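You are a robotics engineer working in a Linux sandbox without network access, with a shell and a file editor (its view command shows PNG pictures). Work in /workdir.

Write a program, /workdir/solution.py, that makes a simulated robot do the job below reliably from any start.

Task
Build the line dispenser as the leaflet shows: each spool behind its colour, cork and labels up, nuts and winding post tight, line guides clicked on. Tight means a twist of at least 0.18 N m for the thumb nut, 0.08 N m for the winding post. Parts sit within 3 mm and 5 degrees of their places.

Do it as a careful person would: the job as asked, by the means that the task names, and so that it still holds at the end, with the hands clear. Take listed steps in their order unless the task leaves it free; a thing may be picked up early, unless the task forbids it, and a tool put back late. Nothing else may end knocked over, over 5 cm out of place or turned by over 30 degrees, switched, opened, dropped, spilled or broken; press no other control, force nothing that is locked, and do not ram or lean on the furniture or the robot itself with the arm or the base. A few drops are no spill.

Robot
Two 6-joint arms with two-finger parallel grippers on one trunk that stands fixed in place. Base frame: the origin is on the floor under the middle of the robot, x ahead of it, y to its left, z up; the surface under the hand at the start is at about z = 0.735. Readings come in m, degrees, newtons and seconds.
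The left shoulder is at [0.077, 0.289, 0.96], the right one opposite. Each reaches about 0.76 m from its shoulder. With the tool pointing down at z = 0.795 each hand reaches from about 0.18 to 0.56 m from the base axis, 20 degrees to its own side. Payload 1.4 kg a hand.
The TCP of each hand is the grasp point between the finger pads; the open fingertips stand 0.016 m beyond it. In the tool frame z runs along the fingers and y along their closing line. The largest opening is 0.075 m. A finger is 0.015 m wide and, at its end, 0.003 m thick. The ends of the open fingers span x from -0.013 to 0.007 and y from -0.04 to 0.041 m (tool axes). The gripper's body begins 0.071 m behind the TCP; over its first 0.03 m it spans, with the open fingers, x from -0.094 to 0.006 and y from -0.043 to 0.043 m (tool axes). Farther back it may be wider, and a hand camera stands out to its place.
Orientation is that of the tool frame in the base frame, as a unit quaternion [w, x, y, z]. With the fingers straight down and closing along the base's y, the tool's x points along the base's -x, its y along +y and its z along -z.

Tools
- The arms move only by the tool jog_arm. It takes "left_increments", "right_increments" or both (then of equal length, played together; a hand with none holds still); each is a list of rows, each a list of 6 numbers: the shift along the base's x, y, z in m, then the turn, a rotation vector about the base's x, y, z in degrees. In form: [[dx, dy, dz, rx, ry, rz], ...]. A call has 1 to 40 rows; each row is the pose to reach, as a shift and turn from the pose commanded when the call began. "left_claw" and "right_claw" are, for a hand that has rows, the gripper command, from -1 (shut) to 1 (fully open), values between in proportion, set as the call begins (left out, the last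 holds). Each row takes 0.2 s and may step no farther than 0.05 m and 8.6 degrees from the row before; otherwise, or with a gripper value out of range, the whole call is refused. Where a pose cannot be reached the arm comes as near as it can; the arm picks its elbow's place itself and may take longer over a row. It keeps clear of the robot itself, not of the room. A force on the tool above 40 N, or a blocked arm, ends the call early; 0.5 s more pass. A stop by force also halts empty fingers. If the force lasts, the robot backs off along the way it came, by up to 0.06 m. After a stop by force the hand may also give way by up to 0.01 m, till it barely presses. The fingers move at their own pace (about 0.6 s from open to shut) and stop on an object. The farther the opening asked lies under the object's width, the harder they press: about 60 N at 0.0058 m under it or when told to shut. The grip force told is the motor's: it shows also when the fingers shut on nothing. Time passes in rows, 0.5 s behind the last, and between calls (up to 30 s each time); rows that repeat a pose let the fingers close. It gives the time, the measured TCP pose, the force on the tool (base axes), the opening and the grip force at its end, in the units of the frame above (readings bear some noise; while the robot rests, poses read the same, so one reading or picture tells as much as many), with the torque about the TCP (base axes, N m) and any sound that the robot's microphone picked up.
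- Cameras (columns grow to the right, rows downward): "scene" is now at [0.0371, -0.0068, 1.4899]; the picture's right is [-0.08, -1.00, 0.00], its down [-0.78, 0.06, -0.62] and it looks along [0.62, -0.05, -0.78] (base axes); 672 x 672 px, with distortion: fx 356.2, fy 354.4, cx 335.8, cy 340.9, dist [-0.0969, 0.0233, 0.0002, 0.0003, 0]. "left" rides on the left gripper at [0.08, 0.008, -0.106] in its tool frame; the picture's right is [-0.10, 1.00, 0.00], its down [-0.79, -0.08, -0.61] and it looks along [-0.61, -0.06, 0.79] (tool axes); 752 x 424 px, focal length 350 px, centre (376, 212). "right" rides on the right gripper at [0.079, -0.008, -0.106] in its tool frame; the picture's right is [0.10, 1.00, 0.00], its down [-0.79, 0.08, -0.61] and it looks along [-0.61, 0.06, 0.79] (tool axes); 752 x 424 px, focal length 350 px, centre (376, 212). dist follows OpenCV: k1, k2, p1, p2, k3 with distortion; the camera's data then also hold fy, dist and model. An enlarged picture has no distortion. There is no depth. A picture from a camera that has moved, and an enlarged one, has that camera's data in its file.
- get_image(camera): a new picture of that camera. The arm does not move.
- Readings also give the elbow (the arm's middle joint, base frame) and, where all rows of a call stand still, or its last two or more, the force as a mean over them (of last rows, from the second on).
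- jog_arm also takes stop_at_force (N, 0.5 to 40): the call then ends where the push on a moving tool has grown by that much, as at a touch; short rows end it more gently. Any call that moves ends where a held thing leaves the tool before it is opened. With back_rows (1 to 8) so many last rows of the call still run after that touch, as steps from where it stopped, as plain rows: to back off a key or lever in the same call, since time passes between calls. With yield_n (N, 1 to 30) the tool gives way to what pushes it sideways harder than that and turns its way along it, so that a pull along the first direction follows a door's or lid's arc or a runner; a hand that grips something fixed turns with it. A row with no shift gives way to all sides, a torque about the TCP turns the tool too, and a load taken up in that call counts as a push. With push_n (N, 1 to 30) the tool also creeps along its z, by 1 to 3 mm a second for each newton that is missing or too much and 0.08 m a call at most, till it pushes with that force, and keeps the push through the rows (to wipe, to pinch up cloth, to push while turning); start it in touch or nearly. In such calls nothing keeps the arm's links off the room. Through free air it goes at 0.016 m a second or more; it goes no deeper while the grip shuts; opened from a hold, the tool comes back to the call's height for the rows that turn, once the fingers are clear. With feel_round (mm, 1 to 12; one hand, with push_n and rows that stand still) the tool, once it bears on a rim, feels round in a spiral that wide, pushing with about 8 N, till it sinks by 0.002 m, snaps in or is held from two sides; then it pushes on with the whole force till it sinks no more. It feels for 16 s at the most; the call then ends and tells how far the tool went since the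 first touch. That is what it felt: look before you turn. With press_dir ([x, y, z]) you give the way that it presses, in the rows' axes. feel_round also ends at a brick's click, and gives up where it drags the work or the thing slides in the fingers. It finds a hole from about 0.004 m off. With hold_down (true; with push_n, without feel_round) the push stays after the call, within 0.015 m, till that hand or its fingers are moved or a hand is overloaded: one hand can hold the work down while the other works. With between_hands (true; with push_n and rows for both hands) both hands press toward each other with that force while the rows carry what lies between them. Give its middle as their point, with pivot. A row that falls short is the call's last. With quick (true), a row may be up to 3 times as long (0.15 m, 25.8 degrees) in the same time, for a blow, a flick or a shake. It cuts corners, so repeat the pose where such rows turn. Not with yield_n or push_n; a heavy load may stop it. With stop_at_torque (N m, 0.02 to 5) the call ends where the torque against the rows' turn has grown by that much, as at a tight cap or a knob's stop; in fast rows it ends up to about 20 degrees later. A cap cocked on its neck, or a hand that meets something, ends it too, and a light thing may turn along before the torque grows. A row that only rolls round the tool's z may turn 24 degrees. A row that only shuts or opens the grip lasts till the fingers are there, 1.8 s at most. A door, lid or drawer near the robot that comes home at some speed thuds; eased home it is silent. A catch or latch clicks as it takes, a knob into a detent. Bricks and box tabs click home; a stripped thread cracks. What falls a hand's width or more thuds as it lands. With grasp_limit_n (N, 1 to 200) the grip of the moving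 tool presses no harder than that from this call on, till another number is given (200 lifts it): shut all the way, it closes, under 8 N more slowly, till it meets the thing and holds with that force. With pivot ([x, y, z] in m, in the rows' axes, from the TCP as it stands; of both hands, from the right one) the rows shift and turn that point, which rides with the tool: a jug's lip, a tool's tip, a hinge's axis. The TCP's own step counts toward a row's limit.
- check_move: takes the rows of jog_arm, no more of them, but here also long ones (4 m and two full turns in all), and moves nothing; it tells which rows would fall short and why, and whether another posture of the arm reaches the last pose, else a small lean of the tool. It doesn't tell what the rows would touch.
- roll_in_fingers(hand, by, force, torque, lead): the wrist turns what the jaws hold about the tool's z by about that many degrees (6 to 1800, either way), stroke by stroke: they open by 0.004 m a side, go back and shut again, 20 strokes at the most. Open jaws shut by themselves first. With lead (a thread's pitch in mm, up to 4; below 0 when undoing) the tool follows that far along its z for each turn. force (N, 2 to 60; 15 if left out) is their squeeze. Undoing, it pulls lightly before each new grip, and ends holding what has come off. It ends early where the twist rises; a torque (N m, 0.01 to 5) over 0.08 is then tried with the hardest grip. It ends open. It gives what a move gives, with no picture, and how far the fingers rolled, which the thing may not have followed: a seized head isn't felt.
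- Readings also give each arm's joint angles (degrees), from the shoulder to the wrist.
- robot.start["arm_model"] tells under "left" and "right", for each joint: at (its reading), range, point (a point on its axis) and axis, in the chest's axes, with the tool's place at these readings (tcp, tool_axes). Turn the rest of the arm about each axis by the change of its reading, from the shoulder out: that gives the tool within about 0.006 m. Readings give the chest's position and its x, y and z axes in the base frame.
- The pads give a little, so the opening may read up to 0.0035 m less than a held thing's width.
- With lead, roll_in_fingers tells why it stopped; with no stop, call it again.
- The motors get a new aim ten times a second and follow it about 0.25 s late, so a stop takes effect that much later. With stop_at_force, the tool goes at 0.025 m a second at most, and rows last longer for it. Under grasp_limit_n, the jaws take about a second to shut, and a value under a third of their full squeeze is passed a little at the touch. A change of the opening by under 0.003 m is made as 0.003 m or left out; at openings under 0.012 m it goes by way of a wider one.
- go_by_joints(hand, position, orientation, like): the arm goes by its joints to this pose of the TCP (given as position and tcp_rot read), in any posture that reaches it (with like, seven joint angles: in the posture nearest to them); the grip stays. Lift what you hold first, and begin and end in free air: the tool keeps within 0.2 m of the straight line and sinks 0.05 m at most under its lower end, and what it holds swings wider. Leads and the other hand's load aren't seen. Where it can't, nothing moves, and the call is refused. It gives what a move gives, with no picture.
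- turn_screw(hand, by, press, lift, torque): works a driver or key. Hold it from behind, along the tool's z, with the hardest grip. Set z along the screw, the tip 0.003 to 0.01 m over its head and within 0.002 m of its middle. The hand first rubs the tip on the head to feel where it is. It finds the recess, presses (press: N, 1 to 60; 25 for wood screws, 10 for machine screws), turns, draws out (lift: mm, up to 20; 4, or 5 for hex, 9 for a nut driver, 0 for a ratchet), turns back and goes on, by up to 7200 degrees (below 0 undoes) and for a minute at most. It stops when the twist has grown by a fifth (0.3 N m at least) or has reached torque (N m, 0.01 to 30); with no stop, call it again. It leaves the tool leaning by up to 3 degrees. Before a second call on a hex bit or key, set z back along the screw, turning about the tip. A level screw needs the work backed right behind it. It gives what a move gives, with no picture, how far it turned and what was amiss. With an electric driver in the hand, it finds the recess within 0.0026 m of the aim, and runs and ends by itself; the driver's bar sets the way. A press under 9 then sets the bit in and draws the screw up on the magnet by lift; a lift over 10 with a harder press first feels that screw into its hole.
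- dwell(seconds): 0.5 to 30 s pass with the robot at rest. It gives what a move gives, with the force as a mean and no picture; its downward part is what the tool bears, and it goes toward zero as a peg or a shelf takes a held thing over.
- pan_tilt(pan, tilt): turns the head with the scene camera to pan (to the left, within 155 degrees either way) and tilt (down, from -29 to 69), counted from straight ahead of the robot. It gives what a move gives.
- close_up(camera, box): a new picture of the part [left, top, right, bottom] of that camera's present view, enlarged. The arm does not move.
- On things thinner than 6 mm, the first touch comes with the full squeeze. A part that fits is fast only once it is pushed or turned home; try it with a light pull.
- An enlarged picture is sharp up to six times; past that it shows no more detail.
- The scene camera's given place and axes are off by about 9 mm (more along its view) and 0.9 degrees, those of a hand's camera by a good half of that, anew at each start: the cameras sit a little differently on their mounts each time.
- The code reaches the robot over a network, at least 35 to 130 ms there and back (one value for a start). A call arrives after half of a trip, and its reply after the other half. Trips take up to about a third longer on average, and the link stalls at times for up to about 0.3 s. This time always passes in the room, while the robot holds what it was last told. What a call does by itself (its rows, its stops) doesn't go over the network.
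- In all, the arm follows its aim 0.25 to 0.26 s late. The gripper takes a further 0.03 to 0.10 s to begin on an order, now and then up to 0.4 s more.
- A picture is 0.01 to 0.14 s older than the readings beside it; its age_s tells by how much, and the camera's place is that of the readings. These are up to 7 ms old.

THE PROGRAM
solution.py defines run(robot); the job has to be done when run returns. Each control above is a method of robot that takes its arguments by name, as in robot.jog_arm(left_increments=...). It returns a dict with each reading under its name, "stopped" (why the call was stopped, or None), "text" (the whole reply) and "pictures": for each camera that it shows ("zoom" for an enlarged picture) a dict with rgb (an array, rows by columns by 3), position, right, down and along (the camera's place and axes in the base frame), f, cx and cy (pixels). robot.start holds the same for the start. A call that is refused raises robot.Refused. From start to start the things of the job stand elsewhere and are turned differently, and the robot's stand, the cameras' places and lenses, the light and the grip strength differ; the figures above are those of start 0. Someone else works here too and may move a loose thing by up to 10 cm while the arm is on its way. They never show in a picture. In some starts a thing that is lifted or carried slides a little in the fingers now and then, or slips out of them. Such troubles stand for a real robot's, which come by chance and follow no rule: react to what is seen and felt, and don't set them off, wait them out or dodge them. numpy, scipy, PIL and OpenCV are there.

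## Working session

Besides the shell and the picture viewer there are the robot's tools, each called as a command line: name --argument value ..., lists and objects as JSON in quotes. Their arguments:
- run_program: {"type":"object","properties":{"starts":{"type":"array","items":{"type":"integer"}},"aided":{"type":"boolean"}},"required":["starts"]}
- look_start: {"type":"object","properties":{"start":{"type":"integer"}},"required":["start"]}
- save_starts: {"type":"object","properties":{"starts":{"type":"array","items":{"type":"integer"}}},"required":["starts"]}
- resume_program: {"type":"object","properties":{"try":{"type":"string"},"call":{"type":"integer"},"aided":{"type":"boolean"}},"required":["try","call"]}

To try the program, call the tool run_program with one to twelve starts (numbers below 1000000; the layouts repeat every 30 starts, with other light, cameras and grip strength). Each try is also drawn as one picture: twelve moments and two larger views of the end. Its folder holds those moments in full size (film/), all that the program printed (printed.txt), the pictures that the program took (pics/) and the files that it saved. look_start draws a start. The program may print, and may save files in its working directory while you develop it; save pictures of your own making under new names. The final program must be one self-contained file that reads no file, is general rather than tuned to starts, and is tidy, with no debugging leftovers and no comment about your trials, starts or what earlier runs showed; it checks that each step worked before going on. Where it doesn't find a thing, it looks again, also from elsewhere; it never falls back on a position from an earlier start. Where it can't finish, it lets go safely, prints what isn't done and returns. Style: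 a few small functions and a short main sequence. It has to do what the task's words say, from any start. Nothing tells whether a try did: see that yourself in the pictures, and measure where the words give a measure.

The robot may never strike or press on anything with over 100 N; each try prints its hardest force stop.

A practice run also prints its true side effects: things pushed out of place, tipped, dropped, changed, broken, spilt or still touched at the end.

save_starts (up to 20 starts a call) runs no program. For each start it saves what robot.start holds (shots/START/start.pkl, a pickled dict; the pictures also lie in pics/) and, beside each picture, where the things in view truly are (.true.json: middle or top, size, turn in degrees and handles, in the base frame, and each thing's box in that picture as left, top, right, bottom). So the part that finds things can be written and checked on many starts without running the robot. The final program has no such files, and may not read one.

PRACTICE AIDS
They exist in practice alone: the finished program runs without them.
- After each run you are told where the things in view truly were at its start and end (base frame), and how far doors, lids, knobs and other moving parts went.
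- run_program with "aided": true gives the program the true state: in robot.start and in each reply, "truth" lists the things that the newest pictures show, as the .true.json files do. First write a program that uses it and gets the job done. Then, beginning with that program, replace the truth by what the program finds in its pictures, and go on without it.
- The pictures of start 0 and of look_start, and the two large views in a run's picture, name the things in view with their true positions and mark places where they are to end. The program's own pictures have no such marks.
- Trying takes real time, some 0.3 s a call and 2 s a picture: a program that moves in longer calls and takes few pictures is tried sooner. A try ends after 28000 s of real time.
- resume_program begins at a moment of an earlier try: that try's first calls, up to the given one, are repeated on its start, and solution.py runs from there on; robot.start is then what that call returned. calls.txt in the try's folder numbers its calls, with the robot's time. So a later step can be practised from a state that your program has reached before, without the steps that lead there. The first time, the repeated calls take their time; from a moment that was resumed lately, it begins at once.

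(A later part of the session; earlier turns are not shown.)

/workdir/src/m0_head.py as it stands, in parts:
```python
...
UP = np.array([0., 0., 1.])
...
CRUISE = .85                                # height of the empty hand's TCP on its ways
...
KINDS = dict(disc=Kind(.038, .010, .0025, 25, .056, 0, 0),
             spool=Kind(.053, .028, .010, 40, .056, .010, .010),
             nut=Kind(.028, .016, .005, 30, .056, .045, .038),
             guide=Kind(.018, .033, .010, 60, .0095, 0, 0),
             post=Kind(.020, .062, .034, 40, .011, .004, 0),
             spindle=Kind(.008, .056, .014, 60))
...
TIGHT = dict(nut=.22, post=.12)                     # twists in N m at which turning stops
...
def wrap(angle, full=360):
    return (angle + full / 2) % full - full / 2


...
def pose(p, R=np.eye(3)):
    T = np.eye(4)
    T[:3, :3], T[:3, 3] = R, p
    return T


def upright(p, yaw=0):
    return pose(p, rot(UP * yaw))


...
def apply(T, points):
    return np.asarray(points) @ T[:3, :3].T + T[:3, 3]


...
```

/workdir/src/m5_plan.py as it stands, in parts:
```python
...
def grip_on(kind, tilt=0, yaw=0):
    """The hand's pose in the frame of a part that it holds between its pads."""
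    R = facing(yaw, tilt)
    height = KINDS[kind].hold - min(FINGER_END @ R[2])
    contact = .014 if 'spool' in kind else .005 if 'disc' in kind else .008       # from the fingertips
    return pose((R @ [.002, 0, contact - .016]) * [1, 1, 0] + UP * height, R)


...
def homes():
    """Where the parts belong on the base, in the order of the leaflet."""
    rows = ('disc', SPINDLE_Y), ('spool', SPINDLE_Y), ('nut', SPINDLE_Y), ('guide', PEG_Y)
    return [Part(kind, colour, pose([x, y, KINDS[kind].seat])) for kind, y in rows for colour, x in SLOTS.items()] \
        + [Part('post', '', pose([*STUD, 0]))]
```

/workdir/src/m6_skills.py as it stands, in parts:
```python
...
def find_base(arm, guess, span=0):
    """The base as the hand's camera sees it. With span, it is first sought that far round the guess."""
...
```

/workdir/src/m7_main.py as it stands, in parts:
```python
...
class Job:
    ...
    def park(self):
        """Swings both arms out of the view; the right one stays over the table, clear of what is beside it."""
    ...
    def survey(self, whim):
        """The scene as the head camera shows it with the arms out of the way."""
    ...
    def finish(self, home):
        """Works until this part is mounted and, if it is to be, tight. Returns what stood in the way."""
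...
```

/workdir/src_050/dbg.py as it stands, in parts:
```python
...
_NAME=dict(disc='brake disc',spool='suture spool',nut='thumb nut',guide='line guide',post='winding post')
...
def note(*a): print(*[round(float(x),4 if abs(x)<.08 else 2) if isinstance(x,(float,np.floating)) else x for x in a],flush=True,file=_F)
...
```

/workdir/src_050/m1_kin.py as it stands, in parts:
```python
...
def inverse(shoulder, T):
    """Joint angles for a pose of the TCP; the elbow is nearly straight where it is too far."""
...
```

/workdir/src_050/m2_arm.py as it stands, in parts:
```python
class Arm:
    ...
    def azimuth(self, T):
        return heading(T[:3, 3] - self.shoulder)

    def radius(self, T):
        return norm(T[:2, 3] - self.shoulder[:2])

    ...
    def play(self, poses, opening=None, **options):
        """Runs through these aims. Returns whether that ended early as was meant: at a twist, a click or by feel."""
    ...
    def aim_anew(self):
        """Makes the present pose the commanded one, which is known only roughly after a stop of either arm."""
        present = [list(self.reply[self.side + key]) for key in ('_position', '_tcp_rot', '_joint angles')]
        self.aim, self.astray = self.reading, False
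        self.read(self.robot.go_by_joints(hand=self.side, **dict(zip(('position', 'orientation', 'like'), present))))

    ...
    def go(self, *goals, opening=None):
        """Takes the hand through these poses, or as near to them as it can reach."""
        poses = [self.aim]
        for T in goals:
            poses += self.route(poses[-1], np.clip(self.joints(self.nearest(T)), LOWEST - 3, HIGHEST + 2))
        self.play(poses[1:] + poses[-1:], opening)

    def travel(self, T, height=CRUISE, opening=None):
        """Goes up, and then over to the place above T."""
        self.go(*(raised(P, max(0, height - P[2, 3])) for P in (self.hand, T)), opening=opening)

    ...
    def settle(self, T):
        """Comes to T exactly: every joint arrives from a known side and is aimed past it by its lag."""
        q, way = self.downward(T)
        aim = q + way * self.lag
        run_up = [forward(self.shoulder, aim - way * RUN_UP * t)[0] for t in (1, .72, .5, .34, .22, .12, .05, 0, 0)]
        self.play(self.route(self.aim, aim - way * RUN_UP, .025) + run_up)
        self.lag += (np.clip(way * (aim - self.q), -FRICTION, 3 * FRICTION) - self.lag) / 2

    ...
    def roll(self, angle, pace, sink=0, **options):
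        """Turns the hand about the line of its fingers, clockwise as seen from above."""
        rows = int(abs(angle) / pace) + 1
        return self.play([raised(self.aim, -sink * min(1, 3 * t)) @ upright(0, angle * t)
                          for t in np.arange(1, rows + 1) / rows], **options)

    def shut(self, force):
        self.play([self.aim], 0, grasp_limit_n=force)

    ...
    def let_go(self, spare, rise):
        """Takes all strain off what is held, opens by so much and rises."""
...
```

```bash
cd /workdir/src; cat m6_skills.py
```

```text
# ---------------------------------------------------------------- seeing with the hands

STANDING = .003, .003, .005, .02, .02, .1        # how far the rough pose of a loose part may be off
HEIGHTS = np.arange(-.006, .007, .003)           # how much higher than expected it is sought in an enlarged view


def fingertip(view, shade, hand, side, opening):
    """The pixel of one dark fingertip, or None where it does not stand out."""
    xs, ys = np.arange(.034, -.022, -.0002), side * (opening / 2 + np.arange(-.014, .024, .0002))
    pixels = view.pixels(apply(hand, grid(xs, ys, [.016]))).reshape(len(xs), -1, 2)
    dark = cv2.morphologyEx(np.uint8(sample(shade, pixels) < .66), cv2.MORPH_OPEN, np.ones((5, 5)))
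    patches = cv2.connectedComponents(dark)[1]
    if not patches.any():
        return None
    finger = patches == np.bincount(patches[patches > 0]).argmax()
    end = finger.any(1).argmax()
    if not 0 < end < len(xs) - 20 or not 0 < finger[end + 4].sum() <= 28:
        return None
    return pixels[end, round(np.flatnonzero(finger[end + 4]).mean())]


def find_camera_error(arm):
    """How the camera truly sits on the hand, from where it sees the fingertips at three openings."""
    shots, tips, pixels = [], [], []
    for opening in (.075, .05, .025):
        arm.play([arm.aim], opening)
        view = arm.look()
        grey = cv2.GaussianBlur(view.rgb.mean(-1), (0, 0), .7)
        shots.append((grey / np.median(grey[:140]), arm.width))
    behind = np.maximum(np.max([grey for grey, _ in shots], 0), .8)
    for grey, opening in shots:
        for side in (-1, 1):
            pixel = fingertip(view, grey / behind, arm.hand, side, opening)
            if pixel is not None:
                tips.append([.0065, side * (opening / 2 + .0015), .014])
                pixels.append(pixel)
    if len(tips) < 5:
        return None
    camera = inv(arm.hand) @ view.pose

    def error(x):
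        return camera @ pose(x[:3] / 1e3, rot(x[3:])) @ inv(camera)

    def misses(x):
        return view.pixels(apply(arm.hand @ inv(error(x)), tips)) - pixels

    x = least_squares(lambda x: np.r_[misses(x).ravel() / .4, x / [5, 5, 7, .6, .8, .8]], np.zeros(6),
                      loss='soft_l1').x
    note('cal', arm.side, x, abs(misses(x)).max(1))  #D
    return error(x) @ arm.camera_error if np.sort(abs(misses(x)).max(1))[4] < 1 else None


def find_base(arm, guess, span=0):
    """The base as the hand's camera sees it. With span, it is first sought that far round the guess."""
    view = arm.look()
    if span:
        guess = match_base(view, guess, span, range(-8, 9, 4))[1]
    T, support = fit(view, 'base', guess, [.02, .02, .003, arm.lean_doubt, arm.lean_doubt, .1], (24, 16, 8, 4, 3))
    keep(view, 'base', guess, T, support)  #D
    if support < 25 or T[2, 2] < .98:
        raise Miss('the base is not where it was')
    T = arm.level(T, BASE_TOP, lean=True)
    arm.lean_doubt = max(.004, arm.lean_doubt * min(1, 40 / support))
    note('base', support, T[:2, 3] * 1e3, heading(T[:3, 0]), 'lean', arm.lean[:2], 'sag', arm.sag * 1e3)  #D
    return T


def find_part(view, part, span, heights, doubt, turns=range(-18, 19, 6)):
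    """The exact pose of a part that is within span of its pose, at about one of these heights over it."""
    matches = sorted((match_part(view, part.kind, raised(part.pose, height), span, turns) for height in heights),
                     key=lambda match: -match[0])
    reaches = [int(reach * (view.f / 350) ** .7) for reach in (4, 3, 2)]
    T, support = max((fit(view, part.kind, T, doubt, reaches) for _, T in matches[:3]),
                     key=lambda fitted: match_part(view, part.kind, fitted[0], 0)[0])
    score = matches[0][0]  #D
    note(part.kind, 'score', score, support, 'moved', (T[:3, 3] - part.pose[:3, 3]) * 1e3, rvec(T[:3, :3] @ part.pose[:3, :3].T))  #D
    keep(view, part.kind, part.pose, T, support)  #D
    if matches[0][0] < .33 or support < 35:
        raise Miss(f'the {part.kind} is not where it was')
    return T


def find_standing(arm, part, T, span):
    """A loose part as the hand's camera sees it, sought within span of T."""
    view = arm.look(None if span else apply(inv(arm.hand) @ T, UP * KINDS[part.kind].height / 2))
    seen = find_part(view, part._replace(pose=T), span or .01, (0, -.008, .008) if span else HEIGHTS, STANDING)
    if span and likeness(view, part._replace(pose=seen), 1, lenient=part.kind != 'spool') < .4:
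        raise Miss(f'the {part.kind} has the wrong colour')
    seen = arm.level(seen, T[2, 3])
    return pose(seen[:3, 3], T[:3, :3]) if part.kind in FALLS and not span else seen


def find_held(arm):
    """Measures the pose of the carried part in the tool frame anew, since it may have slid."""
    part = arm.load._replace(pose=arm.hand @ arm.held)
    if part.kind == 'guide':                # as dark as the fingers, it does not show between them
        return
    view = arm.look(apply(arm.held, UP * KINDS[part.kind].height / 2))
    seen = find_part(view, part, .008, HEIGHTS, [.004, .004, .005, .06, .06, .02])
    if part.kind in ('disc', 'spool') and not shows_top(view, part.kind, seen):
        raise Miss(f'the {part.kind} is upside down')
    note('held', (inv(arm.hand) @ seen)[:3, 3] * 1e3, 'w', arm.width, truth(arm, part.kind, seen))  #D
    arm.held = inv(arm.hand) @ seen


def look_at(arm, T, height, short, turn=0):
    """Holds the open hand that high over T and that far short of it, with T in view ahead of the fingers.

    turn: by how much the camera is to look across the line from the shoulder, where T is near enough for that.
    """
    yaw = arm.azimuth(T) + turn * np.clip((.6 - arm.radius(T)) / .15, 0, 1)
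    way = rot(UP * yaw)[:, 0]
    place = pose(T[:3, 3] + UP * height - way * short)
    outward = np.clip(arm.radius(place), .22, .42) - arm.radius(place)
    place = pose(rot(UP * arm.azimuth(place))[:, 0] * outward) @ place
    place[0, 3] = max(place[0, 3], TRUNK + .11)
    tilt = np.degrees(np.arctan2((T - place)[:3, 3] @ way + .08, height + .106)) - 29
    arm.travel(pose(place[:3, 3], facing(yaw, np.clip(tilt, -20, 35))), opening=.075)


def examine(arm, scene, lead):
    """Looks from close by whether a part of this sort is at this place, and how it lies."""
    look_at(arm, lead.pose, .115, .02, np.random.uniform(-20, 20) * scene.whim)
    wide, close = arm.look(), arm.look(apply(inv(arm.hand) @ lead.pose, UP * .01))
    keep(wide, 'wide ' + lead.kind + ':' + lead.colour, lead.pose, lead.pose, 0)  #D
    keep(close, 'close ' + lead.kind + ':' + lead.colour, lead.pose, lead.pose, 0)  #D
    part = how_it_lies(wide, close, sort_of(lead), pose(lead.pose[:3, 3]))
    note('EXAMINED', part and part.kind, truth(arm, lead.kind, lead.pose))  #D
    mounted = [other for other in scene.fixtures() if sort_of(other) == sort_of(lead)]
    new = part and not among(part, mounted + scene.memory.examined) \
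        and not any(covers(close, part, other) for other in mounted)
    if new:
        overhang = KINDS[part.kind].width / 4 if part.kind in ROUND else 0
        T = resting(scene.base, part.pose[:3, 3], heading(part.pose[:3, 0]), overhang)
        scene.memory.examined.append(part._replace(pose=T))
    if not new or not same(part, lead):
        scene.memory.false.append(lead)
    return np.zeros(3)


def search(arm, scene, home, place):
    """Looks round a place with the hand's camera for a part that the survey does not show."""
    scene.memory.false.clear()
    look_at(arm, place, .2, .12)
    view, sort, count = arm.look(), sort_of(home), len(scene.parts)
    faint = scene.add(view, [sort])[1]
    leads = scene.parts[count:] + scene.patches(view, sort, view.classes(FIELD + .01 * UP)[LOOKS[sort][0]]) + faint
    for lead in leads[:5]:
        examine(arm, scene, lead)
        if sort in map(sort_of, scene.memory.examined):
            return np.zeros(3)
    scene.memory.false.clear()              # where a close look fails, the survey may be right after all
    scene.memory.trust(sort)
    raise Miss(f'no {home.kind} is to be seen')


def get_ready(arm, scene):
    """Learns how the camera sits and how the arm leans. Returns how far off the survey was."""
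    for y in (.27, .2, .36):
        arm.go(pose([.27, y * np.sign(arm.shoulder[1]), .87], facing(0, -18)))
        error = find_camera_error(arm)
        if error is not None:
            arm.camera_error = error
            break
    look_at(arm, scene.base, .17, .1)
    with suppress(Miss):
        return find_base(arm, find_base(arm, scene.base, .06))[:3, 3] - scene.base[:3, 3]
    return np.zeros(3)


# ---------------------------------------------------------------- handling

def hover(arm, goal, T, locate, within):
    """Settles the hand at goal(T), with T measured anew by locate until the two agree. Returns T."""
    for attempt in range(8):
        arm.settle(goal(T))
        try:
            T = locate(T, 0)
        except Miss:
            T = locate(T, .03)
        off = arm.hand[:3, 3] - goal(T)[:3, 3], rvec(arm.hand[:3, :3] @ goal(T)[:3, :3].T)
        note('  off', off[0] * 1e3, off[1])  #D
        if max(norm(off[0][:2]) / within, abs(off[0][2]) / .005, norm(off[1]) / 2) < 1 + attempt / 5:
            return T
    raise Miss('the hand does not come to rest in its place')


def first_sight(arm, hand, locate, opening):
    """Looks at a thing from well above the pose hand, and from farther back if need be."""
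    T = hand
    for _ in range(2):
        T = pose(hand[:3, 3], arm.nearest(T)[:3, :3])
        T = T @ pose(UP * min(-.09, (CRUISE - T[2, 3]) / T[2, 2]))
    arm.travel(T, opening=opening)
    try:
        return locate()
    except Miss:
        arm.go(pose(rot(UP * arm.azimuth(T)) @ [-.03, .02, .02]) @ arm.hand)
        return locate()


def seize(arm, part, grip, locate):
    """Closes the hand round a thing whose pose locate measures. Returns that pose."""
    kind = KINDS[part.kind]
    T = first_sight(arm, part.pose @ grip, lambda: locate(part.pose, .035), opening_for(part.kind))
    arm.travel(T @ grip, max(CRUISE - .025, (T @ grip)[2, 3] + kind.height - kind.hold + .02))
    T = hover(arm, lambda T: raised(T @ grip, kind.height - kind.hold + .015), T, locate, .0025)
    for attempt in range(4):
        off = (arm.hand - T @ grip)[:3, 3]
        note('  creep', off * 1e3)  #D
        if attempt > 1 and off[2] > .006:
            raise Miss(f'something is in the way beside the {part.kind}')
        if abs(off[2]) > .0015 or norm(off) > .003:
            arm.creep(T @ grip)
    arm.shut(kind.squeeze)
    note('shut', arm.width, (inv(T @ grip) @ arm.hand)[:3, 3] * 1e3)  #D
    if not .5 * kind.width < arm.width < kind.width + .003:
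        raise Miss(f'the {part.kind} is not between the fingers')
    if part.kind == 'guide' and abs(arm.width - girth(part.kind, grip)) > .0025:
        raise Miss('the guide stands crosswise')
    return T


def pick_up(arm, part, grip):
    """Lifts a loose part. Returns how far it stood from where it was expected."""
    T = seize(arm, part, grip, lambda T, span: find_standing(arm, part, T, span))
    arm.load, arm.held = part._replace(pose=T), inv(arm.hand) @ T
    if part.kind not in ROUND:              # the pads turn it square
        arm.held = pose(arm.held[:3, 3], inv(grip)[:3, :3])
    arm.held[1, 3] = 0
    arm.glide(UP * .03)
    return T[:3, 3] - part.pose[:3, 3]


def carry(arm, scene, T):
    """Brings the carried part to T, no higher than it takes to pass over what stands on the way."""
    shape = np.vstack([gripper(arm.width), apply(arm.held, hull(arm.load.kind))])
    things = [part for part in scene.fixtures() + scene.parts if norm((part.pose - arm.load.pose)[:2, 3]) > .03]
    way = [arm.corrected(P) for P in [arm.reading] + arm.route(arm.reading, arm.joints(T @ inv(arm.held)), .03)]
    way = [pose([max(0, TRUNK - apply(P, shape)[:, 0].min()), 0, 0]) @ P for P in way]
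    lifts = maximum_filter1d([headroom(apply(P, shape), things) for P in way], 3)
    lifts[[0, -1]] = np.maximum(lifts[[0, -1]], 0)
    arm.go(*(raised(P, lift) for P, lift in zip(way, lifts)))


def put_down(arm, scene, T):
    """Stands the carried part on the table at T, feeling for the table."""
    kind = arm.load.kind
    carry(arm, scene, raised(T, .025))
    arm.settle(raised(T @ inv(arm.held), .018))
    for _ in range(9):
        before = arm.hand[2, 3]
        arm.shift(-.006 * UP, .002)
        if before - arm.hand[2, 3] < .002:
            break
    note('down', (arm.hand @ arm.held)[:3, 3] * 1e3, truth(arm, kind, arm.hand @ arm.held, True))  #D
    arm.let_go(.02, KINDS[kind].height + .02)


def shift_part(arm, scene, part, grip, target):
    off = pick_up(arm, part, grip)
    put_down(arm, scene, pose(off) @ target)
    return off


def turn_up(arm, scene, part, grip, target):
    """Turns a fallen part upright; one that was overturned, only as far as onto its rim."""
    off, kind = shift_part(arm, scene, part, grip, target), fallen(sort_of(part)[0], 90)
    if FALLS[part.kind].tip > 110:
        foot = pose(off) @ target @ lie(part.kind)
        middle = apply(foot, UP * FALLS[kind].middle)
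        scene.memory.examined.append(Part(kind, part.colour, resting(scene.base, middle, heading(foot[:3, 2]))))
    scene.memory.suspect.append(part)
    return off


def push_on(arm, base, spiral):
    """Lowers the lined-up part onto its pin, feeling for the hole if need be. Returns whether it went on."""
    def height():
        return (inv(base) @ arm.hand @ arm.held)[2, 3]

    def in_line():
        return norm((arm.hand - start)[:2, 3]) < .006

    def press(force, farther=0):
        arm.press(raised(start, arm.hand[2, 3] - start[2, 3] - farther), force)
        note('  press', force, 'h', height() * 1e3, 'xy', (arm.hand - start)[:2, 3] * 1e3)  #D

    def goes_home(hardest):
        if height() > kind.pin - .004 and not arm.snapped:
            return False
        if clicks:
            for force in range(8, hardest + 1, 4):
                if not arm.snapped and in_line():
                    press(force)
            return arm.snapped
        for _ in range(3):
            if height() > kind.rest + .002 and in_line():
                press(1, height() - kind.rest)
        return height() < kind.rest + .02 and in_line()

    start, kind, clicks = arm.hand, KINDS[arm.load.kind], arm.load.kind == 'guide'
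    t0 = arm.reply['time']  #D
    arm.shift(UP * (kind.pin - .004 - height()), .003)
    press(3)
    if goes_home(16):
        return True
    if not in_line():
        return False
    arm.feel_in(18 if clicks else 4, spiral)
    note('  felt h', height() * 1e3, (arm.hand - start)[:3, 3] * 1e3, round(arm.reply['time'] - t0), arm.snapped, arm.reply[arm.side + '_wrist_force'])  #D
    start = arm.hand
    return goes_home(24)


def mount(arm, scene, part, grip, home):
    """Takes a loose part, puts it on its pin and sees that it sits there."""
    kind = KINDS[part.kind]
    off = pick_up(arm, part, grip)
    over_pin = raised(home.pose, kind.pin - kind.seat + .006)
    carry(arm, scene, raised(scene.base @ over_pin, .015))
    base = find_base(arm, scene.base, .035)
    find_held(arm)
    for spiral, along in ((4, .0007), (5, .002), (7, -.004)):
        if part.kind == 'guide':            # its place along the pads cannot be seen, so several are tried
            arm.held[0, 3] += along
        base = hover(arm, lambda T: T @ over_pin @ inv(arm.held), base, lambda T, span: find_base(arm, T, span), .001)
        note('lined', truth(arm, part.kind, arm.hand @ arm.held, False, inv(base) @ arm.hand @ arm.held))  #D
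        if push_on(arm, base, spiral):
            break
        arm.glide(UP * max(.01, (base @ over_pin - arm.hand @ arm.held)[2, 3] + .01))
        arm.aim_anew()
        with suppress(Miss):
            find_held(arm)
    else:
        raise Miss(f'the {part.kind} does not go onto its pin')
    arm.let_go(.009, CRUISE - arm.hand[2, 3])
    confirm(arm, scene, home, base)
    return off


def confirm(arm, scene, home, base):
    """Counts a part as mounted if it is seen in its place."""
    rest = KINDS[home.kind].rest
    if not -.007 < height_on_pin(arm, home, base, rest) - rest < (.006 if home.kind in TIGHT else .004):
        raise Miss(f'the {home.kind} does not sit in its place')
    scene.memory.mounted.append(home)
    if home.kind in TIGHT:
        scene.memory.untight.append(home)


def inspect(arm, scene, home):
    """After a mounting that went wrong: looks whether the part is on its pin all the same."""
    T = scene.base @ home.pose
    arm.travel(upright(T[:3, 3], arm.azimuth(T)) @ grip_on(home.kind), CRUISE + .02)
    base = find_base(arm, scene.base, .035)
    with suppress(Miss):
        confirm(arm, scene, home, base)
    return base[:3, 3] - scene.base[:3, 3]


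def height_on_pin(arm, home, base, expected):
    """How high over the base a part is seen on its pin. If it doesn't show, the hand looks from elsewhere."""
    T, start = raised(home.pose, expected - home.pose[2, 3]), arm.hand
    for aside in ((0, 0, 0), (-.03, 0, .02), (0, .03, .02), (0, -.03, .02)):
        arm.go(pose(rot(UP * arm.azimuth(start)) @ aside) @ start, opening=.075)
        try:
            base = find_base(arm, base, .015)
            view = arm.look(apply(inv(arm.hand) @ base @ T, UP * KINDS[home.kind].height / 2))
            seen = find_part(view, home._replace(pose=base @ T), .001, np.arange(-.008, .012, .001),
                             [.0005, .0005, .004, .02, .02, .05], turns=(0,))
        except Miss:
            continue
        note('sits', (inv(base) @ seen - home.pose)[:3, 3] * 1e3, truth(arm, home.kind, base @ T, False, inv(base) @ seen))  #D
        return (inv(base) @ seen)[2, 3]
    raise Miss(f'the {home.kind} is not on its pin')


def tighten(arm, scene, home):
    """Screws a nut or the post down, stroke by stroke, until two strokes running meet its seat."""
    kind, base, stops = KINDS[home.kind], scene.base, 0
    azimuth = arm.azimuth(base @ home.pose)

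    def over(base, yaw, height=0):
        return upright(apply(base, home.pose[:3, 3]) + UP * (height + .001), azimuth + yaw) @ grip_on(home.kind)

    arm.travel(over(base, 0), CRUISE + .02, opening=.063)
    base = find_base(arm, base, .035)
    off = base[:3, 3] - scene.base[:3, 3]
    arm.go(over(base, 100, .04))
    for stroke in range(24):
        for attempt in range(4):
            arm.settle(over(base, 100))
            if attempt == 0 and stroke % 4 == 0:
                base = find_base(arm, base, .015)
            if norm((arm.hand - over(base, 100))[:3, 3]) < .003:
                break
        arm.shut(kind.squeeze)
        if arm.width < .5 * kind.width:
            raise Miss(f'the {home.kind} is not between the fingers')
        q6 = arm.q[5]  #D
        stops = stops + 1 if arm.roll(200, 10, sink=.002, stop_at_torque=TIGHT[home.kind]) else 0
        note('stroke', stroke, attempt, 'w', arm.width, 'rolled', arm.q[5] - q6, 'stops', stops, (arm.hand - over(base, 100))[:3, 3] * 1e3)  #D
        arm.let_go(.062 - arm.width, .015 if stops < 2 else CRUISE + .02 - arm.hand[2, 3])
        if stops == 2:
            break
        arm.roll(wrap(heading(-arm.aim[:3, 0]) - azimuth) - 100, 22)
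    arm.go(over(base, 0, .06))
    if stops < 2 or height_on_pin(arm, home, base, kind.seat) > kind.seat + .0045:
        raise Miss(f'the {home.kind} is not tight')
    scene.memory.untight = [part for part in scene.memory.untight if part[:2] != home[:2]]
    return off


def haul(arm, scene, handle, grip, way):
    """Draws the base over the table by one of its spindles, or by what is on it."""
    at = inv(scene.base) @ handle.pose
    if handle.kind == 'nut':                # the base may turn under it
        scene.memory.untight.append(handle._replace(pose=at))
    T = seize(arm, handle, grip, lambda T, span: find_base(arm, T @ inv(at), span) @ at)
    start, length = arm.reading, norm(way)
    for _ in range(int(length / .01) + 12):
        done, strain = (arm.reading - start)[:3, 3] @ unit(way), inverse(arm.shoulder, arm.aim) - arm.q
        note('  haul', done * 1e3, (arm.reading - start)[:3, 3] * 1e3, inverse(arm.shoulder, arm.aim) - arm.q, arm.width)  #D
        if done > length + .006 or abs(strain).max() > 25:
            break
        ahead = pose(unit(way) * (done + .02)) @ start
        ahead[:3, :3] = rot(UP * (arm.azimuth(ahead) - arm.azimuth(start))) @ start[:3, :3]
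        arm.play(arm.route(arm.aim, inverse(arm.shoulder, ahead) + strain, .02))
    arm.let_go(.02, .06)
    return T[:3, 3] - handle.pose[:3, 3]


def rake(arm, scene, part, tilt, roll, pull):
    """Draws a part along with the tip of the shut fingers on its top, behind its middle if the arm is long enough."""
    def tip_on(T):
        hands = [pose(-behind * unit(pull)) @ rake_on(arm, part._replace(pose=T), min(FLATTEST, tilt + more), roll)
                 for behind in (KINDS[part.kind].width / 6, 0) for more in range(9)]
        return next((hand for hand in hands if arm.slack(hand) > 8), hands[-1])

    def locate(T, span):
        return find_standing(arm, part, T, span)

    arm.travel(pose(unit(pull) * .03) @ tip_on(part.pose), opening=.004)
    T = hover(arm, lambda T: raised(tip_on(T), .02), locate(part.pose, .035), locate, .004)
    arm.glide((tip_on(T) - arm.hand)[:3, 3] - .002 * UP)
    arm.glide(-.002 * UP, -5 * UP)
    start = arm.hand
    while (arm.hand - start)[:3, 3] @ unit(pull) < norm(pull) and start[2, 3] - arm.hand[2, 3] < .005:
        before = arm.hand
        arm.glide(unit(pull) * .02, unit(pull) * 2.5 - 5 * UP)
        note('  rake', (arm.hand - start)[:3, 3] * 1e3, arm.q[2], arm.sag, np.degrees(np.arccos(-arm.hand[2, 2])), truth(arm, part.kind, arm.hand, True))  #D
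        if norm((arm.hand - before)[:3, 3]) < .004:
            break
    arm.glide(UP * .06)
    return T[:3, 3] - part.pose[:3, 3]


def back_out(arm, scene):
    """After a miss: takes back what is still carried, and gets the open hand clear."""
    with suppress(Miss):
        if arm.load and arm.width > .4 * KINDS[arm.load.kind].width:
            arm.glide(UP * .01)
            arm.aim_anew()
            put_down(arm, scene, arm.load.pose)
    arm.let_go(.02, max(.01, CRUISE - arm.hand[2, 3]))
```

```bash
cd /workdir/src; cat m7_main.py; cat mk.py; cat x7.py
```

```text
# ---------------------------------------------------------------- the job

class Job:
    """The two arms, what they have found out, and what is known about the head camera's error."""

    def __init__(self, robot):
        self.robot, self.memory, self.offset = robot, Memory(), np.zeros(3)
        self.arms = [Arm(robot, side, shoulder) for side, shoulder in zip(('left', 'right'), SHOULDERS)]
        self.arms[0].other, self.arms[1].other = self.arms[::-1]
        self.unready, self.right_edge = list(self.arms), 0
        robot.pan_tilt(pan=0, tilt=58)

    def park(self):
        """Swings both arms out of the view; the right one stays over the table, clear of what is beside it."""
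        swing = np.degrees(np.arcsin(np.clip((-self.right_edge - .32) / .27, 0, .87)))
        for arm, azimuth, radius in zip(self.arms, (60, -swing), (.26, .22)):
            T = pose(arm.shoulder + rot(UP * azimuth) @ [radius, 0, -.01], facing(azimuth))
            if norm((arm.aim - arm.corrected(T, -1))[:3]) > .05:
                try:
                    arm.travel(T, CRUISE + .02, opening=.075)
                except Miss:                # the other arm may be in its way
                    arm.other.go(raised(arm.other.hand, .1))
                    arm.aim_anew()
                    raise

    def survey(self, whim):
        """The scene as the head camera shows it with the arms out of the way."""
        self.park()
        wanted = [sort_of(home) for home in homes()[len(self.memory.mounted):]]
        scene = Scene(panorama(self.robot, pose(self.offset)), wanted, self.memory, whim)
        self.right_edge = min(self.right_edge, scene.right_edge)
        note('SCENE', self.right_edge, scene.base[:2, 3] * 1e3, heading(scene.base[:3, 0]), len(scene.parts), 'of', len(wanted), 'offset', self.offset * 1e3, clock(self.robot))  #D
        return scene

    def make(self, move, scene):
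        """Makes a move and learns from it how far off the survey was."""
        note('MOVE', move.skill.__name__, move.details[0].side, *describe(move))  #D
        arm, *details = move.details
        moved = details[:1] if move.skill in (mount, shift_part, turn_up, rake) else []
        for part in moved:
            self.memory.forget(part)
        arm.sag = np.clip(arm.sag, -.008, .008)         # more than this holds only for a stretched arm
        try:
            arm.aim_anew()
            self.offset += move.skill(arm, scene, *details) / 2
        except Miss:
            self.memory.suspect += moved
            back_out(arm, scene)
            raise

    def next_move(self, scene, home, unsure, misses):
        """What to do next for this home. unsure: the last mounting went wrong, so the part may be on or not."""
        def by_nearest_arm(T, skill, *details):
            return Move(0, skill, (min(self.arms, key=lambda arm: arm.radius(T)), *details), [], None)

        if self.unready:
            return Move(0, get_ready, [self.unready.pop(0)], [], None)
        if unsure:
            return by_nearest_arm(scene.base @ home.pose, inspect, home)
        for part in self.memory.untight:
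            return plan_hauling(self.arms, scene) or by_nearest_arm(scene.base @ part.pose, tighten, part)
        for lead in scene.leads:
            return by_nearest_arm(lead.pose, examine, lead)
        if sort_of(home) not in map(sort_of, scene.parts):
            places = [scene.base] + [pose([x, y, TABLE]) for x in (.33, .58) for y in (.3, -.3, 0)]
            return by_nearest_arm(places[misses % 7], search, home, places[misses % 7])
        return plan(self.arms, scene, home)

    def finish(self, home):
        """Works until this part is mounted and, if it is to be, tight. Returns what stood in the way."""
        misses, unsure = [], False
        for _ in range(90):
            try:
                mark(self)  #D
                scene = self.survey(min(3, len(misses) / 2))
                move = self.next_move(scene, home, unsure, len(misses))
                unsure = move.skill is mount
                self.make(move, scene)
                unsure = False
                if home[:2] in [part[:2] for part in self.memory.mounted] and not self.memory.untight:
                    return None
            except (Miss, self.robot.Refused) as miss:
                note('MISS', miss)  #D
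                misses.append(miss)
                if len(misses) == 20:
                    break
                if len(misses) % 3 == 0:
                    self.memory.reconsider()
        return misses[-1] if misses else 'it takes too many moves'


def run(robot):
    job, steps = Job(robot), homes()
    for done, home in enumerate(steps):
        trouble = job.finish(home)
        if trouble:
            print(f'Stopped: {trouble}. Not done:', ', '.join(f'{p.colour} {p.kind}'.strip() for p in steps[done:]))
            break
    else:
        print('The line dispenser is built.')
    with suppress(Miss, robot.Refused):
        job.park()
"""mk.py final | dev [RUN CALL [STEPS]] [x=experiment.py]"""
import sys,re,pickle,glob,py_compile
src=''.join(open(f).read() for f in sorted(glob.glob('/workdir/src/m[0-9]_*.py')))
args=[a for a in sys.argv[2:] if '=' not in a]
if sys.argv[1]=='final': src=''.join(l for l in src.splitlines(True) if not l.rstrip().endswith('#D'))
else:
    src+=open('/workdir/src/dbg.py').read()
    if args:
        run=sorted(glob.glob(f'/workdir/runs/{args[0]}*'))[0]
        src+=f"STATE={pickle.load(open(run+'/log.pkl','rb'))['marks'][int(args[1])]!r}\nCALL0={int(args[1])}\n"
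        if len(args)>2: src+=f'STEPS={args[2]}\n'
    for a in sys.argv[2:]:
        if a.startswith('x='): src+=open(a[2:]).read()
open('/workdir/solution.py','w').write(src); py_compile.compile('/workdir/solution.py',doraise=True); print(len(src.splitlines()),'lines')

def twist_test(job, home):
    r=_R[0]; scene=job.survey(0); kind=KINDS[home.kind]; base=scene.base
    arm=min(job.arms,key=lambda a:a.radius(base@home.pose)); arm.aim_anew(); azimuth=arm.azimuth(base@home.pose)
    def over(base,yaw,height=0): return upright(apply(base,home.pose[:3,3])+UP*(height+.001),azimuth+yaw)@grip_on(home.kind)
    def rel():
        r.get_image(camera=arm.side)
        b=[t for t in r.truth if t['name']=='dispenser base'][0]
        ts=[t for t in r.truth if t['name']==_NAME[home.kind]]
        t=min(ts,key=lambda t:norm(np.array(t['centre'])-(base@home.pose)[:3,3]))
        return 'base',b['yaw'],'part-base',wrap(t['yaw']-b['yaw'])
    arm.travel(over(base,0),CRUISE+.02,opening=.063); base=find_base(arm,base,.035); arm.go(over(base,0,.04))
    for _ in range(2): arm.settle(over(base,0)); base=find_base(arm,base,.015)
    arm.settle(over(base,0)); arm.shut(kind.squeeze); q0=arm.q[5]
    note('TEST',home.kind,home.colour,arm.side,*rel())
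    for k in range(14):
        arm.roll(.75,1); arm.play([arm.aim]*3)
        lead=inverse(arm.shoulder,arm.aim)[5]-arm.q[5]
        note('   aim-q',lead,'motor Nm',lead*.1745,'q',arm.q[5]-q0,'read',arm.reply[arm.side+'_wrist_torque'][2],*rel())
        if lead*.1745>.6: break
    arm.let_go(.03,.06)

def experiment(job):
    job.memory.untight=[]
    for home in homes()[len(job.memory.mounted):]: job.finish(home)
    for home in homes():
        if home.kind in TIGHT: twist_test(job,home)
    job.park()
```

```bash
cd /workdir/src; cat m2_arm.py; grep -n -A16 "TEST" /workdir/runs/058*/printed.txt | head -90
```

```text
class Arm:
    """One arm, with what its camera has shown about the errors of its readings.

    reading: the TCP as the motors tell it. aim: as commanded. hand: as it is believed to be.
    load: the part that it carries, with the pose that this had on the table. held: its pose in the tool frame.
    """

    def __init__(self, robot, side, shoulder):
        self.robot, self.side, self.shoulder = robot, side, shoulder
        self.lean, self.lean_doubt, self.sag, self.camera_error = np.zeros(3), .1, 0., np.eye(4)
        self.lag, self.astray, self.load, self.held = FRICTION.copy(), False, None, None
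        self.read(robot.start)
        self.camera = View(robot.start['pictures'][side], inv(self.reading))      # in the tool frame
        self.aim_anew()

    def read(self, reply):
        self.reply = reply
        w, x, y, z = reply[self.side + '_tcp_rot']
        self.reading = pose(reply[self.side + '_position'], Rotation.from_quat([x, y, z, w]).as_matrix())
        self.q = inverse(self.shoulder, self.reading)
        self.width, self.text = reply[self.side + '_width'], reply['text']
        self.snapped = 'snap' in str(reply.get('heard'))

    def azimuth(self, T):
        return heading(T[:3, 3] - self.shoulder)

    def radius(self, T):
        return norm(T[:2, 3] - self.shoulder[:2])

    def corrected(self, T, sign=1):
        """The true pose for a reading; with sign -1, the reading for a true pose."""
        pivot = T @ pose([-TCP[0], 0, 0])
        R = rot(sign * rot(UP * self.azimuth(pivot)) @ self.lean) @ T[:3, :3]
        return pose(pivot[:3, 3] + sign * self.sag * UP + TCP[0] * R[:, 0], R)

    @property
    def hand(self):
        return self.corrected(self.reading)

    def level(self, T, height, lean=False):
        """Learns from a thing seen at T that truly stands level at this height; returns its pose."""
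        held, before = inv(self.hand) @ T, (self.lean, self.sag)
        if lean:
            self.lean = self.lean + rot(-UP * self.azimuth(self.hand)) @ np.degrees(np.cross(T[:3, 2], UP))
        self.sag += height - (self.hand @ held)[2, 3]
        if abs(self.sag) > .035 or norm(self.lean) > 10:
            self.lean, self.sag = before
            raise Miss('the picture does not agree with the readings')
        T = self.hand @ held
        return upright(T[:3, 3], heading(T[:3, 0]))

    def joints(self, T):
        return inverse(self.shoulder, self.corrected(T, -1))

    def slack(self, T):
        """How far the joint that is nearest to the end of its range stays from it, with the hand at T."""
        q = self.joints(T)
        return min(np.min(q - LOWEST), np.min(HIGHEST - q))

    def nearest(self, T):
        """The pose T, with the fingers tilted outward as far as it takes to reach it."""
        for tilt in range(0, 45, 3):
            tilted = pose(T[:3, 3], rot(rot(UP * self.azimuth(T)) @ [0, -tilt, 0]) @ T[:3, :3])
            if self.slack(tilted) > 0:
                return tilted
        return T

    def look(self, closely_at=None):
        """A view through the hand's camera, or an enlarged one round a point in the tool frame."""
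        if closely_at is None:
            picture = self.robot.get_image(camera=self.side)['pictures'][self.side]
        else:
            middle = np.clip(self.camera.pixels(closely_at), 100, np.array(self.camera.rgb.shape[1::-1]) - 100)
            box = np.int32(np.r_[middle - 100, middle + 100]).tolist()
            picture = self.robot.close_up(camera=self.side, box=box)['pictures']['zoom']
        return View(picture, self.hand @ self.camera_error @ inv(self.reading), self.camera.blue)

    def play(self, poses, opening=None, **options):
        """Runs through these aims. Returns whether that ended early as was meant: at a twist, a click or by feel."""
        if opening is not None:
            options[self.side + '_claw'] = float(np.clip(opening / .0375 - 1, -1, 1))
        for first in range(0, len(poses), 40):
            rows = poses[first:first + 40]
            options[self.side + '_increments'] = [
                np.r_[T[:3, 3] - self.aim[:3, 3], rvec(T[:3, :3] @ self.aim[:3, :3].T)].tolist() for T in rows]
            self.read(self.robot.jog_arm(**options))
            self.aim = rows[-1]
            if self.reply['stopped'] or 'out of reach' in self.text or 'feel_round' in options:
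                self.aim, self.astray = self.reading, True
                if 'left the tool' in self.text:
                    self.load = None
                    raise Miss('it has slipped out of the fingers')
                if 'torque grew' in self.text or 'feel_round' in options or self.snapped:
                    return True
                raise Miss(self.reply['stopped'] or 'a pose is out of reach')
        return False

    def aim_anew(self):
        """Makes the present pose the commanded one, which is known only roughly after a stop of either arm."""
        present = [list(self.reply[self.side + key]) for key in ('_position', '_tcp_rot', '_joint angles')]
        self.aim, self.astray = self.reading, False
        self.read(self.robot.go_by_joints(hand=self.side, **dict(zip(('position', 'orientation', 'like'), present))))

    def route(self, start, q, step=.035):
        """Aims that lead from the pose start to the joint angles q, evenly in height."""
        q0, end = inverse(self.shoulder, start), forward(self.shoulder, q)[0]
        slip = start[:3, 3] - forward(self.shoulder, q0)[0][:3, 3]

        def at(t):
            T = pose(slip * (1 - t)) @ forward(self.shoulder, q0 + (q - q0) * t)[0]
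            return raised(T, start[2, 3] * (1 - t) + end[2, 3] * t - T[2, 3])

        probes = [at(t) for t in np.linspace(0, 1, 7)]
        moves = [inv(a) @ b for a, b in zip(probes, probes[1:])]
        rows = int(6 * max(max(norm(T[:3, 3]) / step, norm(rvec(T[:3, :3])) / 7.5) for T in moves)) + 1
        return [at(t) for t in np.arange(1, rows + 1) / rows]

    def go(self, *goals, opening=None):
        """Takes the hand through these poses, or as near to them as it can reach."""
        poses = [self.aim]
        for T in goals:
            poses += self.route(poses[-1], np.clip(self.joints(self.nearest(T)), LOWEST - 3, HIGHEST + 2))
        self.play(poses[1:] + poses[-1:], opening)

    def travel(self, T, height=CRUISE, opening=None):
        """Goes up, and then over to the place above T."""
        self.go(*(raised(P, max(0, height - P[2, 3])) for P in (self.hand, T)), opening=opening)

    def shift(self, d, step=.008):
        rows = int(norm(d) / step) + 1
        self.play([pose(d * min(1, k / rows)) @ self.aim for k in range(1, rows + 2)])

    def downward(self, T):
        """Joint angles at T, and the way that each joint turns as the hand comes down there."""
        q = self.joints(T)
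        way = np.where(q >= self.joints(raised(T, .01)), 1, -1)
        way[[0, 4, 5]] = 1
        return q, way

    def settle(self, T):
        """Comes to T exactly: every joint arrives from a known side and is aimed past it by its lag."""
        q, way = self.downward(T)
        aim = q + way * self.lag
        run_up = [forward(self.shoulder, aim - way * RUN_UP * t)[0] for t in (1, .72, .5, .34, .22, .12, .05, 0, 0)]
        self.play(self.route(self.aim, aim - way * RUN_UP, .025) + run_up)
        self.lag += (np.clip(way * (aim - self.q), -FRICTION, 3 * FRICTION) - self.lag) / 2

    def creep(self, T):
        """Goes the short way to T, with every joint that has to turn aimed past its place by its lag."""
        q = self.joints(T)
        poses = self.route(self.aim, q + np.tanh((q - self.q) / .2) * self.lag, .008)
        self.play(poses + poses[-1:])

    def flex(self, q, force):
        """By how much the joints have to be aimed farther for the hand to push with this force."""
        return force @ forward(self.shoulder, q)[1][:3] / STIFFNESS

    def press(self, T, force):
        """Pushes straight down at T."""
        q, way = self.downward(T)
        poses = self.route(self.aim, q + way * self.lag + self.flex(q, -UP * force), .005)
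        self.play(poses + poses[-1:])

    def glide(self, d, push=np.zeros(3), step=.01):
        """Moves straight by d from where the hand truly is, allowing for friction and for a push."""
        aims = []
        for t in np.linspace(0, 1, int(norm(d) / step) + 2):
            q = inverse(self.shoulder, pose(d * t) @ self.reading)
            rates = np.linalg.solve(forward(self.shoulder, q)[1], np.r_[unit(d), 0, 0, 0])
            aims.append(q + np.tanh(2 * rates) * FRICTION + self.flex(q, push))
        self.play(self.route(self.aim, aims[0], .015) + [forward(self.shoulder, q)[0] for q in aims[1:]])

    def roll(self, angle, pace, sink=0, **options):
        """Turns the hand about the line of its fingers, clockwise as seen from above."""
        rows = int(abs(angle) / pace) + 1
        return self.play([raised(self.aim, -sink * min(1, 3 * t)) @ upright(0, angle * t)
                          for t in np.arange(1, rows + 1) / rows], **options)

    def shut(self, force):
        self.play([self.aim], 0, grasp_limit_n=force)

    def feel_in(self, force, spiral):
        """Presses down, feeling round for the hole in a spiral of so many mm."""
        self.play([self.aim], push_n=force, feel_round=spiral, press_dir=[0, 0, -1])
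        if not self.reply['stopped']:       # its time has run out, and it still presses
            self.aim_anew()

    def let_go(self, spare, rise):
        """Takes all strain off what is held, opens by so much and rises."""
        self.load = None
        self.play(self.route(self.aim, self.q, .015))
        self.play([self.aim], self.width + spare)
        start = self.hand
        straight = next((h for h in (.035, .02) if self.slack(raised(start, h)) > -2), .01)
        self.glide(UP * min(rise, straight), step=.015)
        if rise > straight + .005:
            self.go(raised(start, rise))
        if self.astray:
            self.aim_anew()
```

```bash
cd /workdir; ls runs | tail -8; grep -n -A15 "TEST" runs/058*/printed.txt | cut -c1-170 | head -90; ls runs/058*
```

```text
055_start472
055_start473
055_start474
055_start475
055_start476
056_start475
057_start472
058_start475
calls.txt
film
film.png
log.pkl
notes.txt
pics
printed.txt
solution.py
```

```bash
cd /workdir; grep -n -A14 "TEST" runs/058*/notes.txt | cut -c1-170 | head -80; grep -n "stroke" runs/058*/notes.txt | cut -c1-150 | tail -30
```

```text
96:TEST nut blue left base -65.0 part-base 142.0
97-   aim-q 1.07 motor Nm 0.19 q 0.0 read 0.05 base -65.0 part-base 142.0
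98-   aim-q 1.64 motor Nm 0.29 q 0.1 read 0.18 base -65.0 part-base 142.0
99-   aim-q 1.85 motor Nm 0.32 q 0.55 read 0.19 base -65.0 part-base 142.0
100-   aim-q 2.01 motor Nm 0.35 q 1.06 read 0.18 base -65.0 part-base 142.0
101-   aim-q 2.24 motor Nm 0.39 q 1.5 read 0.22 base -65.0 part-base 142.0
102-   aim-q 2.13 motor Nm 0.37 q 2.27 read 0.2 base -65.0 part-base 141.0
103-   aim-q 2.32 motor Nm 0.4 q 2.75 read 0.2 base -65.0 part-base 141.0
104-   aim-q 2.5 motor Nm 0.44 q 3.24 read 0.24 base -65.0 part-base 141.0
105-   aim-q 2.54 motor Nm 0.44 q 3.86 read 0.29 base -65.0 part-base 140.0
106-   aim-q 2.7 motor Nm 0.47 q 4.37 read 0.31 base -65.0 part-base 140.0
107-   aim-q 2.67 motor Nm 0.47 q 5.07 read 0.29 base -65.0 part-base 139.0
108-   aim-q 2.57 motor Nm 0.45 q 5.84 read 0.31 base -65.0 part-base 139.0
109-   aim-q 2.64 motor Nm 0.46 q 6.44 read 0.31 base -65.0 part-base 138.0
110-   aim-q 2.76 motor Nm 0.48 q 6.98 read 0.34 base -65.0 part-base 138.0
--
115:TEST nut yellow left base -65.0 part-base 101.0
116-   aim-q 0.88 motor Nm 0.15 q 0.23 read 0.08 base -65.0 part-base 101.0
117-   aim-q 1.32 motor Nm 0.23 q 0.46 read 0.15 base -65.0 part-base 101.0
118-   aim-q 1.41 motor Nm 0.25 q 1.05 read 0.16 base -65.0 part-base 101.0
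119-   aim-q 1.36 motor Nm 0.24 q 1.79 read 0.13 base -65.0 part-base 101.0
120-   aim-q 1.16 motor Nm 0.2 q 2.67 read 0.14 base -65.0 part-base 101.0
121-   aim-q 1.12 motor Nm 0.2 q 3.39 read 0.1 base -65.0 part-base 101.0
122-   aim-q 1.01 motor Nm 0.18 q 4.18 read 0.07 base -65.0 part-base 101.0
123-   aim-q 1.25 motor Nm 0.22 q 4.61 read 0.03 base -65.0 part-base 101.0
124-   aim-q 1.22 motor Nm 0.21 q 5.32 read 0.09 base -65.0 part-base 101.0
125-   aim-q 1.23 motor Nm 0.21 q 6.0 read 0.12 base -65.0 part-base 101.0
126-   aim-q 1.52 motor Nm 0.27 q 6.39 read 0.15 base -65.0 part-base 101.0
127-   aim-q 2.0 motor Nm 0.35 q 6.59 read 0.17 base -65.0 part-base 101.0
128-   aim-q 1.76 motor Nm 0.31 q 7.51 read 0.21 base -65.0 part-base 100.0
129-   aim-q 1.93 motor Nm 0.34 q 8.02 read 0.19 base -65.0 part-base 100.0
--
134:TEST nut brown right base -65.0 part-base 97.0
135-   aim-q 0.96 motor Nm 0.17 q 0.12 read 0.12 base -65.0 part-base 97.0
136-   aim-q 1.27 motor Nm 0.22 q 0.48 read 0.14 base -65.0 part-base 97.0
137-   aim-q 1.45 motor Nm 0.25 q 0.98 read 0.13 base -65.0 part-base 97.0
138-   aim-q 1.14 motor Nm 0.2 q 1.97 read 0.1 base -65.0 part-base 97.0
139-   aim-q 1.22 motor Nm 0.21 q 2.56 read 0.11 base -65.0 part-base 97.0
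140-   aim-q 1.34 motor Nm 0.23 q 3.11 read 0.19 base -65.0 part-base 97.0
141-   aim-q 1.57 motor Nm 0.27 q 3.56 read 0.15 base -65.0 part-base 97.0
142-   aim-q 1.59 motor Nm 0.28 q 4.22 read 0.19 base -65.0 part-base 97.0
143-   aim-q 1.71 motor Nm 0.3 q 4.77 read 0.23 base -65.0 part-base 97.0
144-   aim-q 2.02 motor Nm 0.35 q 5.13 read 0.24 base -65.0 part-base 97.0
145-   aim-q 2.2 motor Nm 0.38 q 5.63 read 0.22 base -65.0 part-base 96.0
146-   aim-q 2.14 motor Nm 0.37 q 6.37 read 0.25 base -65.0 part-base 96.0
147-   aim-q 2.16 motor Nm 0.38 q 7.02 read 0.26 base -65.0 part-base 96.0
148-   aim-q 2.28 motor Nm 0.4 q 7.57 read 0.28 base -65.0 part-base 95.0
--
153:TEST post  right base -65.0 part-base 53.0
154-   aim-q 0.86 motor Nm 0.15 q 0.26 read 0.07 base -65.0 part-base 53.0
155-   aim-q 1.15 motor Nm 0.2 q 0.63 read 0.1 base -65.0 part-base 53.0
156-   aim-q 1.57 motor Nm 0.27 q 0.87 read 0.09 base -65.0 part-base 53.0
157-   aim-q 1.79 motor Nm 0.31 q 1.32 read 0.14 base -65.0 part-base 53.0
158-   aim-q 1.37 motor Nm 0.24 q 2.39 read 0.13 base -65.0 part-base 53.0
159-   aim-q 1.57 motor Nm 0.27 q 2.85 read 0.16 base -65.0 part-base 53.0
160-   aim-q 1.5 motor Nm 0.26 q 3.58 read 0.15 base -65.0 part-base 53.0
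161-   aim-q 1.76 motor Nm 0.31 q 3.99 read 0.12 base -65.0 part-base 53.0
162-   aim-q 1.6 motor Nm 0.28 q 4.81 read 0.09 base -65.0 part-base 53.0
163-   aim-q 1.51 motor Nm 0.26 q 5.55 read 0.14 base -65.0 part-base 53.0
164-   aim-q 1.77 motor Nm 0.31 q 5.95 read 0.21 base -65.0 part-base 53.0
165-   aim-q 1.61 motor Nm 0.28 q 6.78 read 0.18 base -65.0 part-base 53.0
166-   aim-q 1.64 motor Nm 0.29 q 7.41 read 0.18 base -65.0 part-base 53.0
167-   aim-q 1.67 motor Nm 0.29 q 8.04 read 0.17 base -65.0 part-base 53.0
81:stroke 0 1 w 0.0118 rolled 181.5 stops 0 [ 5.08  3.07 -3.96]
82:stroke 1 0 w 0.0118 rolled 181.31 stops 0 [ 5.08  3.08 -2.56]
83:stroke 2 0 w 0.0118 rolled 181.51 stops 0 [ 4.58  3.68 -3.36]
84:stroke 3 0 w 0.0117 rolled 181.35 stops 0 [ 5.18  3.18 -2.46]
86:stroke 4 0 w 0.0115 rolled 181.48 stops 0 [ 4.43  3.7  -2.61]
87:stroke 5 0 w 0.0117 rolled 88.79 stops 1 [-1.36  4.27 -2.88]
88:stroke 6 0 w 0.0117 rolled 7.73 stops 2 [ 1.04 -1.12 -0.5 ]
```

```bash
cd /workdir/src; cat > x8.py <<'E'

def twist_test(job, home, n):
    r=_R[0]; scene=job.survey(0); kind=KINDS[home.kind]; base=scene.base
    arm=min(job.arms,key=lambda a:a.radius(base@home.pose)); arm.aim_anew(); azimuth=arm.azimuth(base@home.pose)
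    def over(base,yaw,height=0): return upright(apply(base,home.pose[:3,3])+UP*(height+.001),azimuth+yaw)@grip_on(home.kind)
    def rel():
        r.get_image(camera=arm.side)
        b=[t for t in r.truth if t['name']=='dispenser base'][0]
        ts=[t for t in r.truth if t['name']==_NAME[home.kind]]
        t=min(ts,key=lambda t:norm(np.array(t['centre'])-(base@home.pose)[:3,3]))
        return 'base',b['yaw'],'part-base',wrap(t['yaw']-b['yaw'])
    arm.travel(over(base,0),CRUISE+.02,opening=.063); base=find_base(arm,base,.035); arm.go(over(base,0,.04))
    for _ in range(2): arm.settle(over(base,0)); base=find_base(arm,base,.015)
    arm.settle(over(base,0)); arm.shut(60); q0=arm.q[5]
    note('TEST',home.kind,home.colour,arm.side,*rel())
    for k in range(n):
        arm.roll(1,1); arm.play([arm.aim]*3)
        lead=inverse(arm.shoulder,arm.aim)[5]-arm.q[5]
        note('   aim-q',lead,'motor Nm',lead*.1745,'q',arm.q[5]-q0,'read',arm.reply[arm.side+'_wrist_torque'][2],*rel(),arm.reply.get('heard'))
    arm.let_go(.03,.06)

def experiment(job):
    TIGHT['nut']=.30
    KINDS['nut']=KINDS['nut']._replace(squeeze=40)
    job.memory.untight=[h for h in homes() if h.kind=='nut']
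    for home in homes()[len(job.memory.mounted):]: job.finish(home)
    for home in homes():
        if home.kind=='nut': twist_test(job,home,26)
    job.park()
E
python mk.py dev 055_start475 987 x=x8.py
```

```text
1913 lines
```

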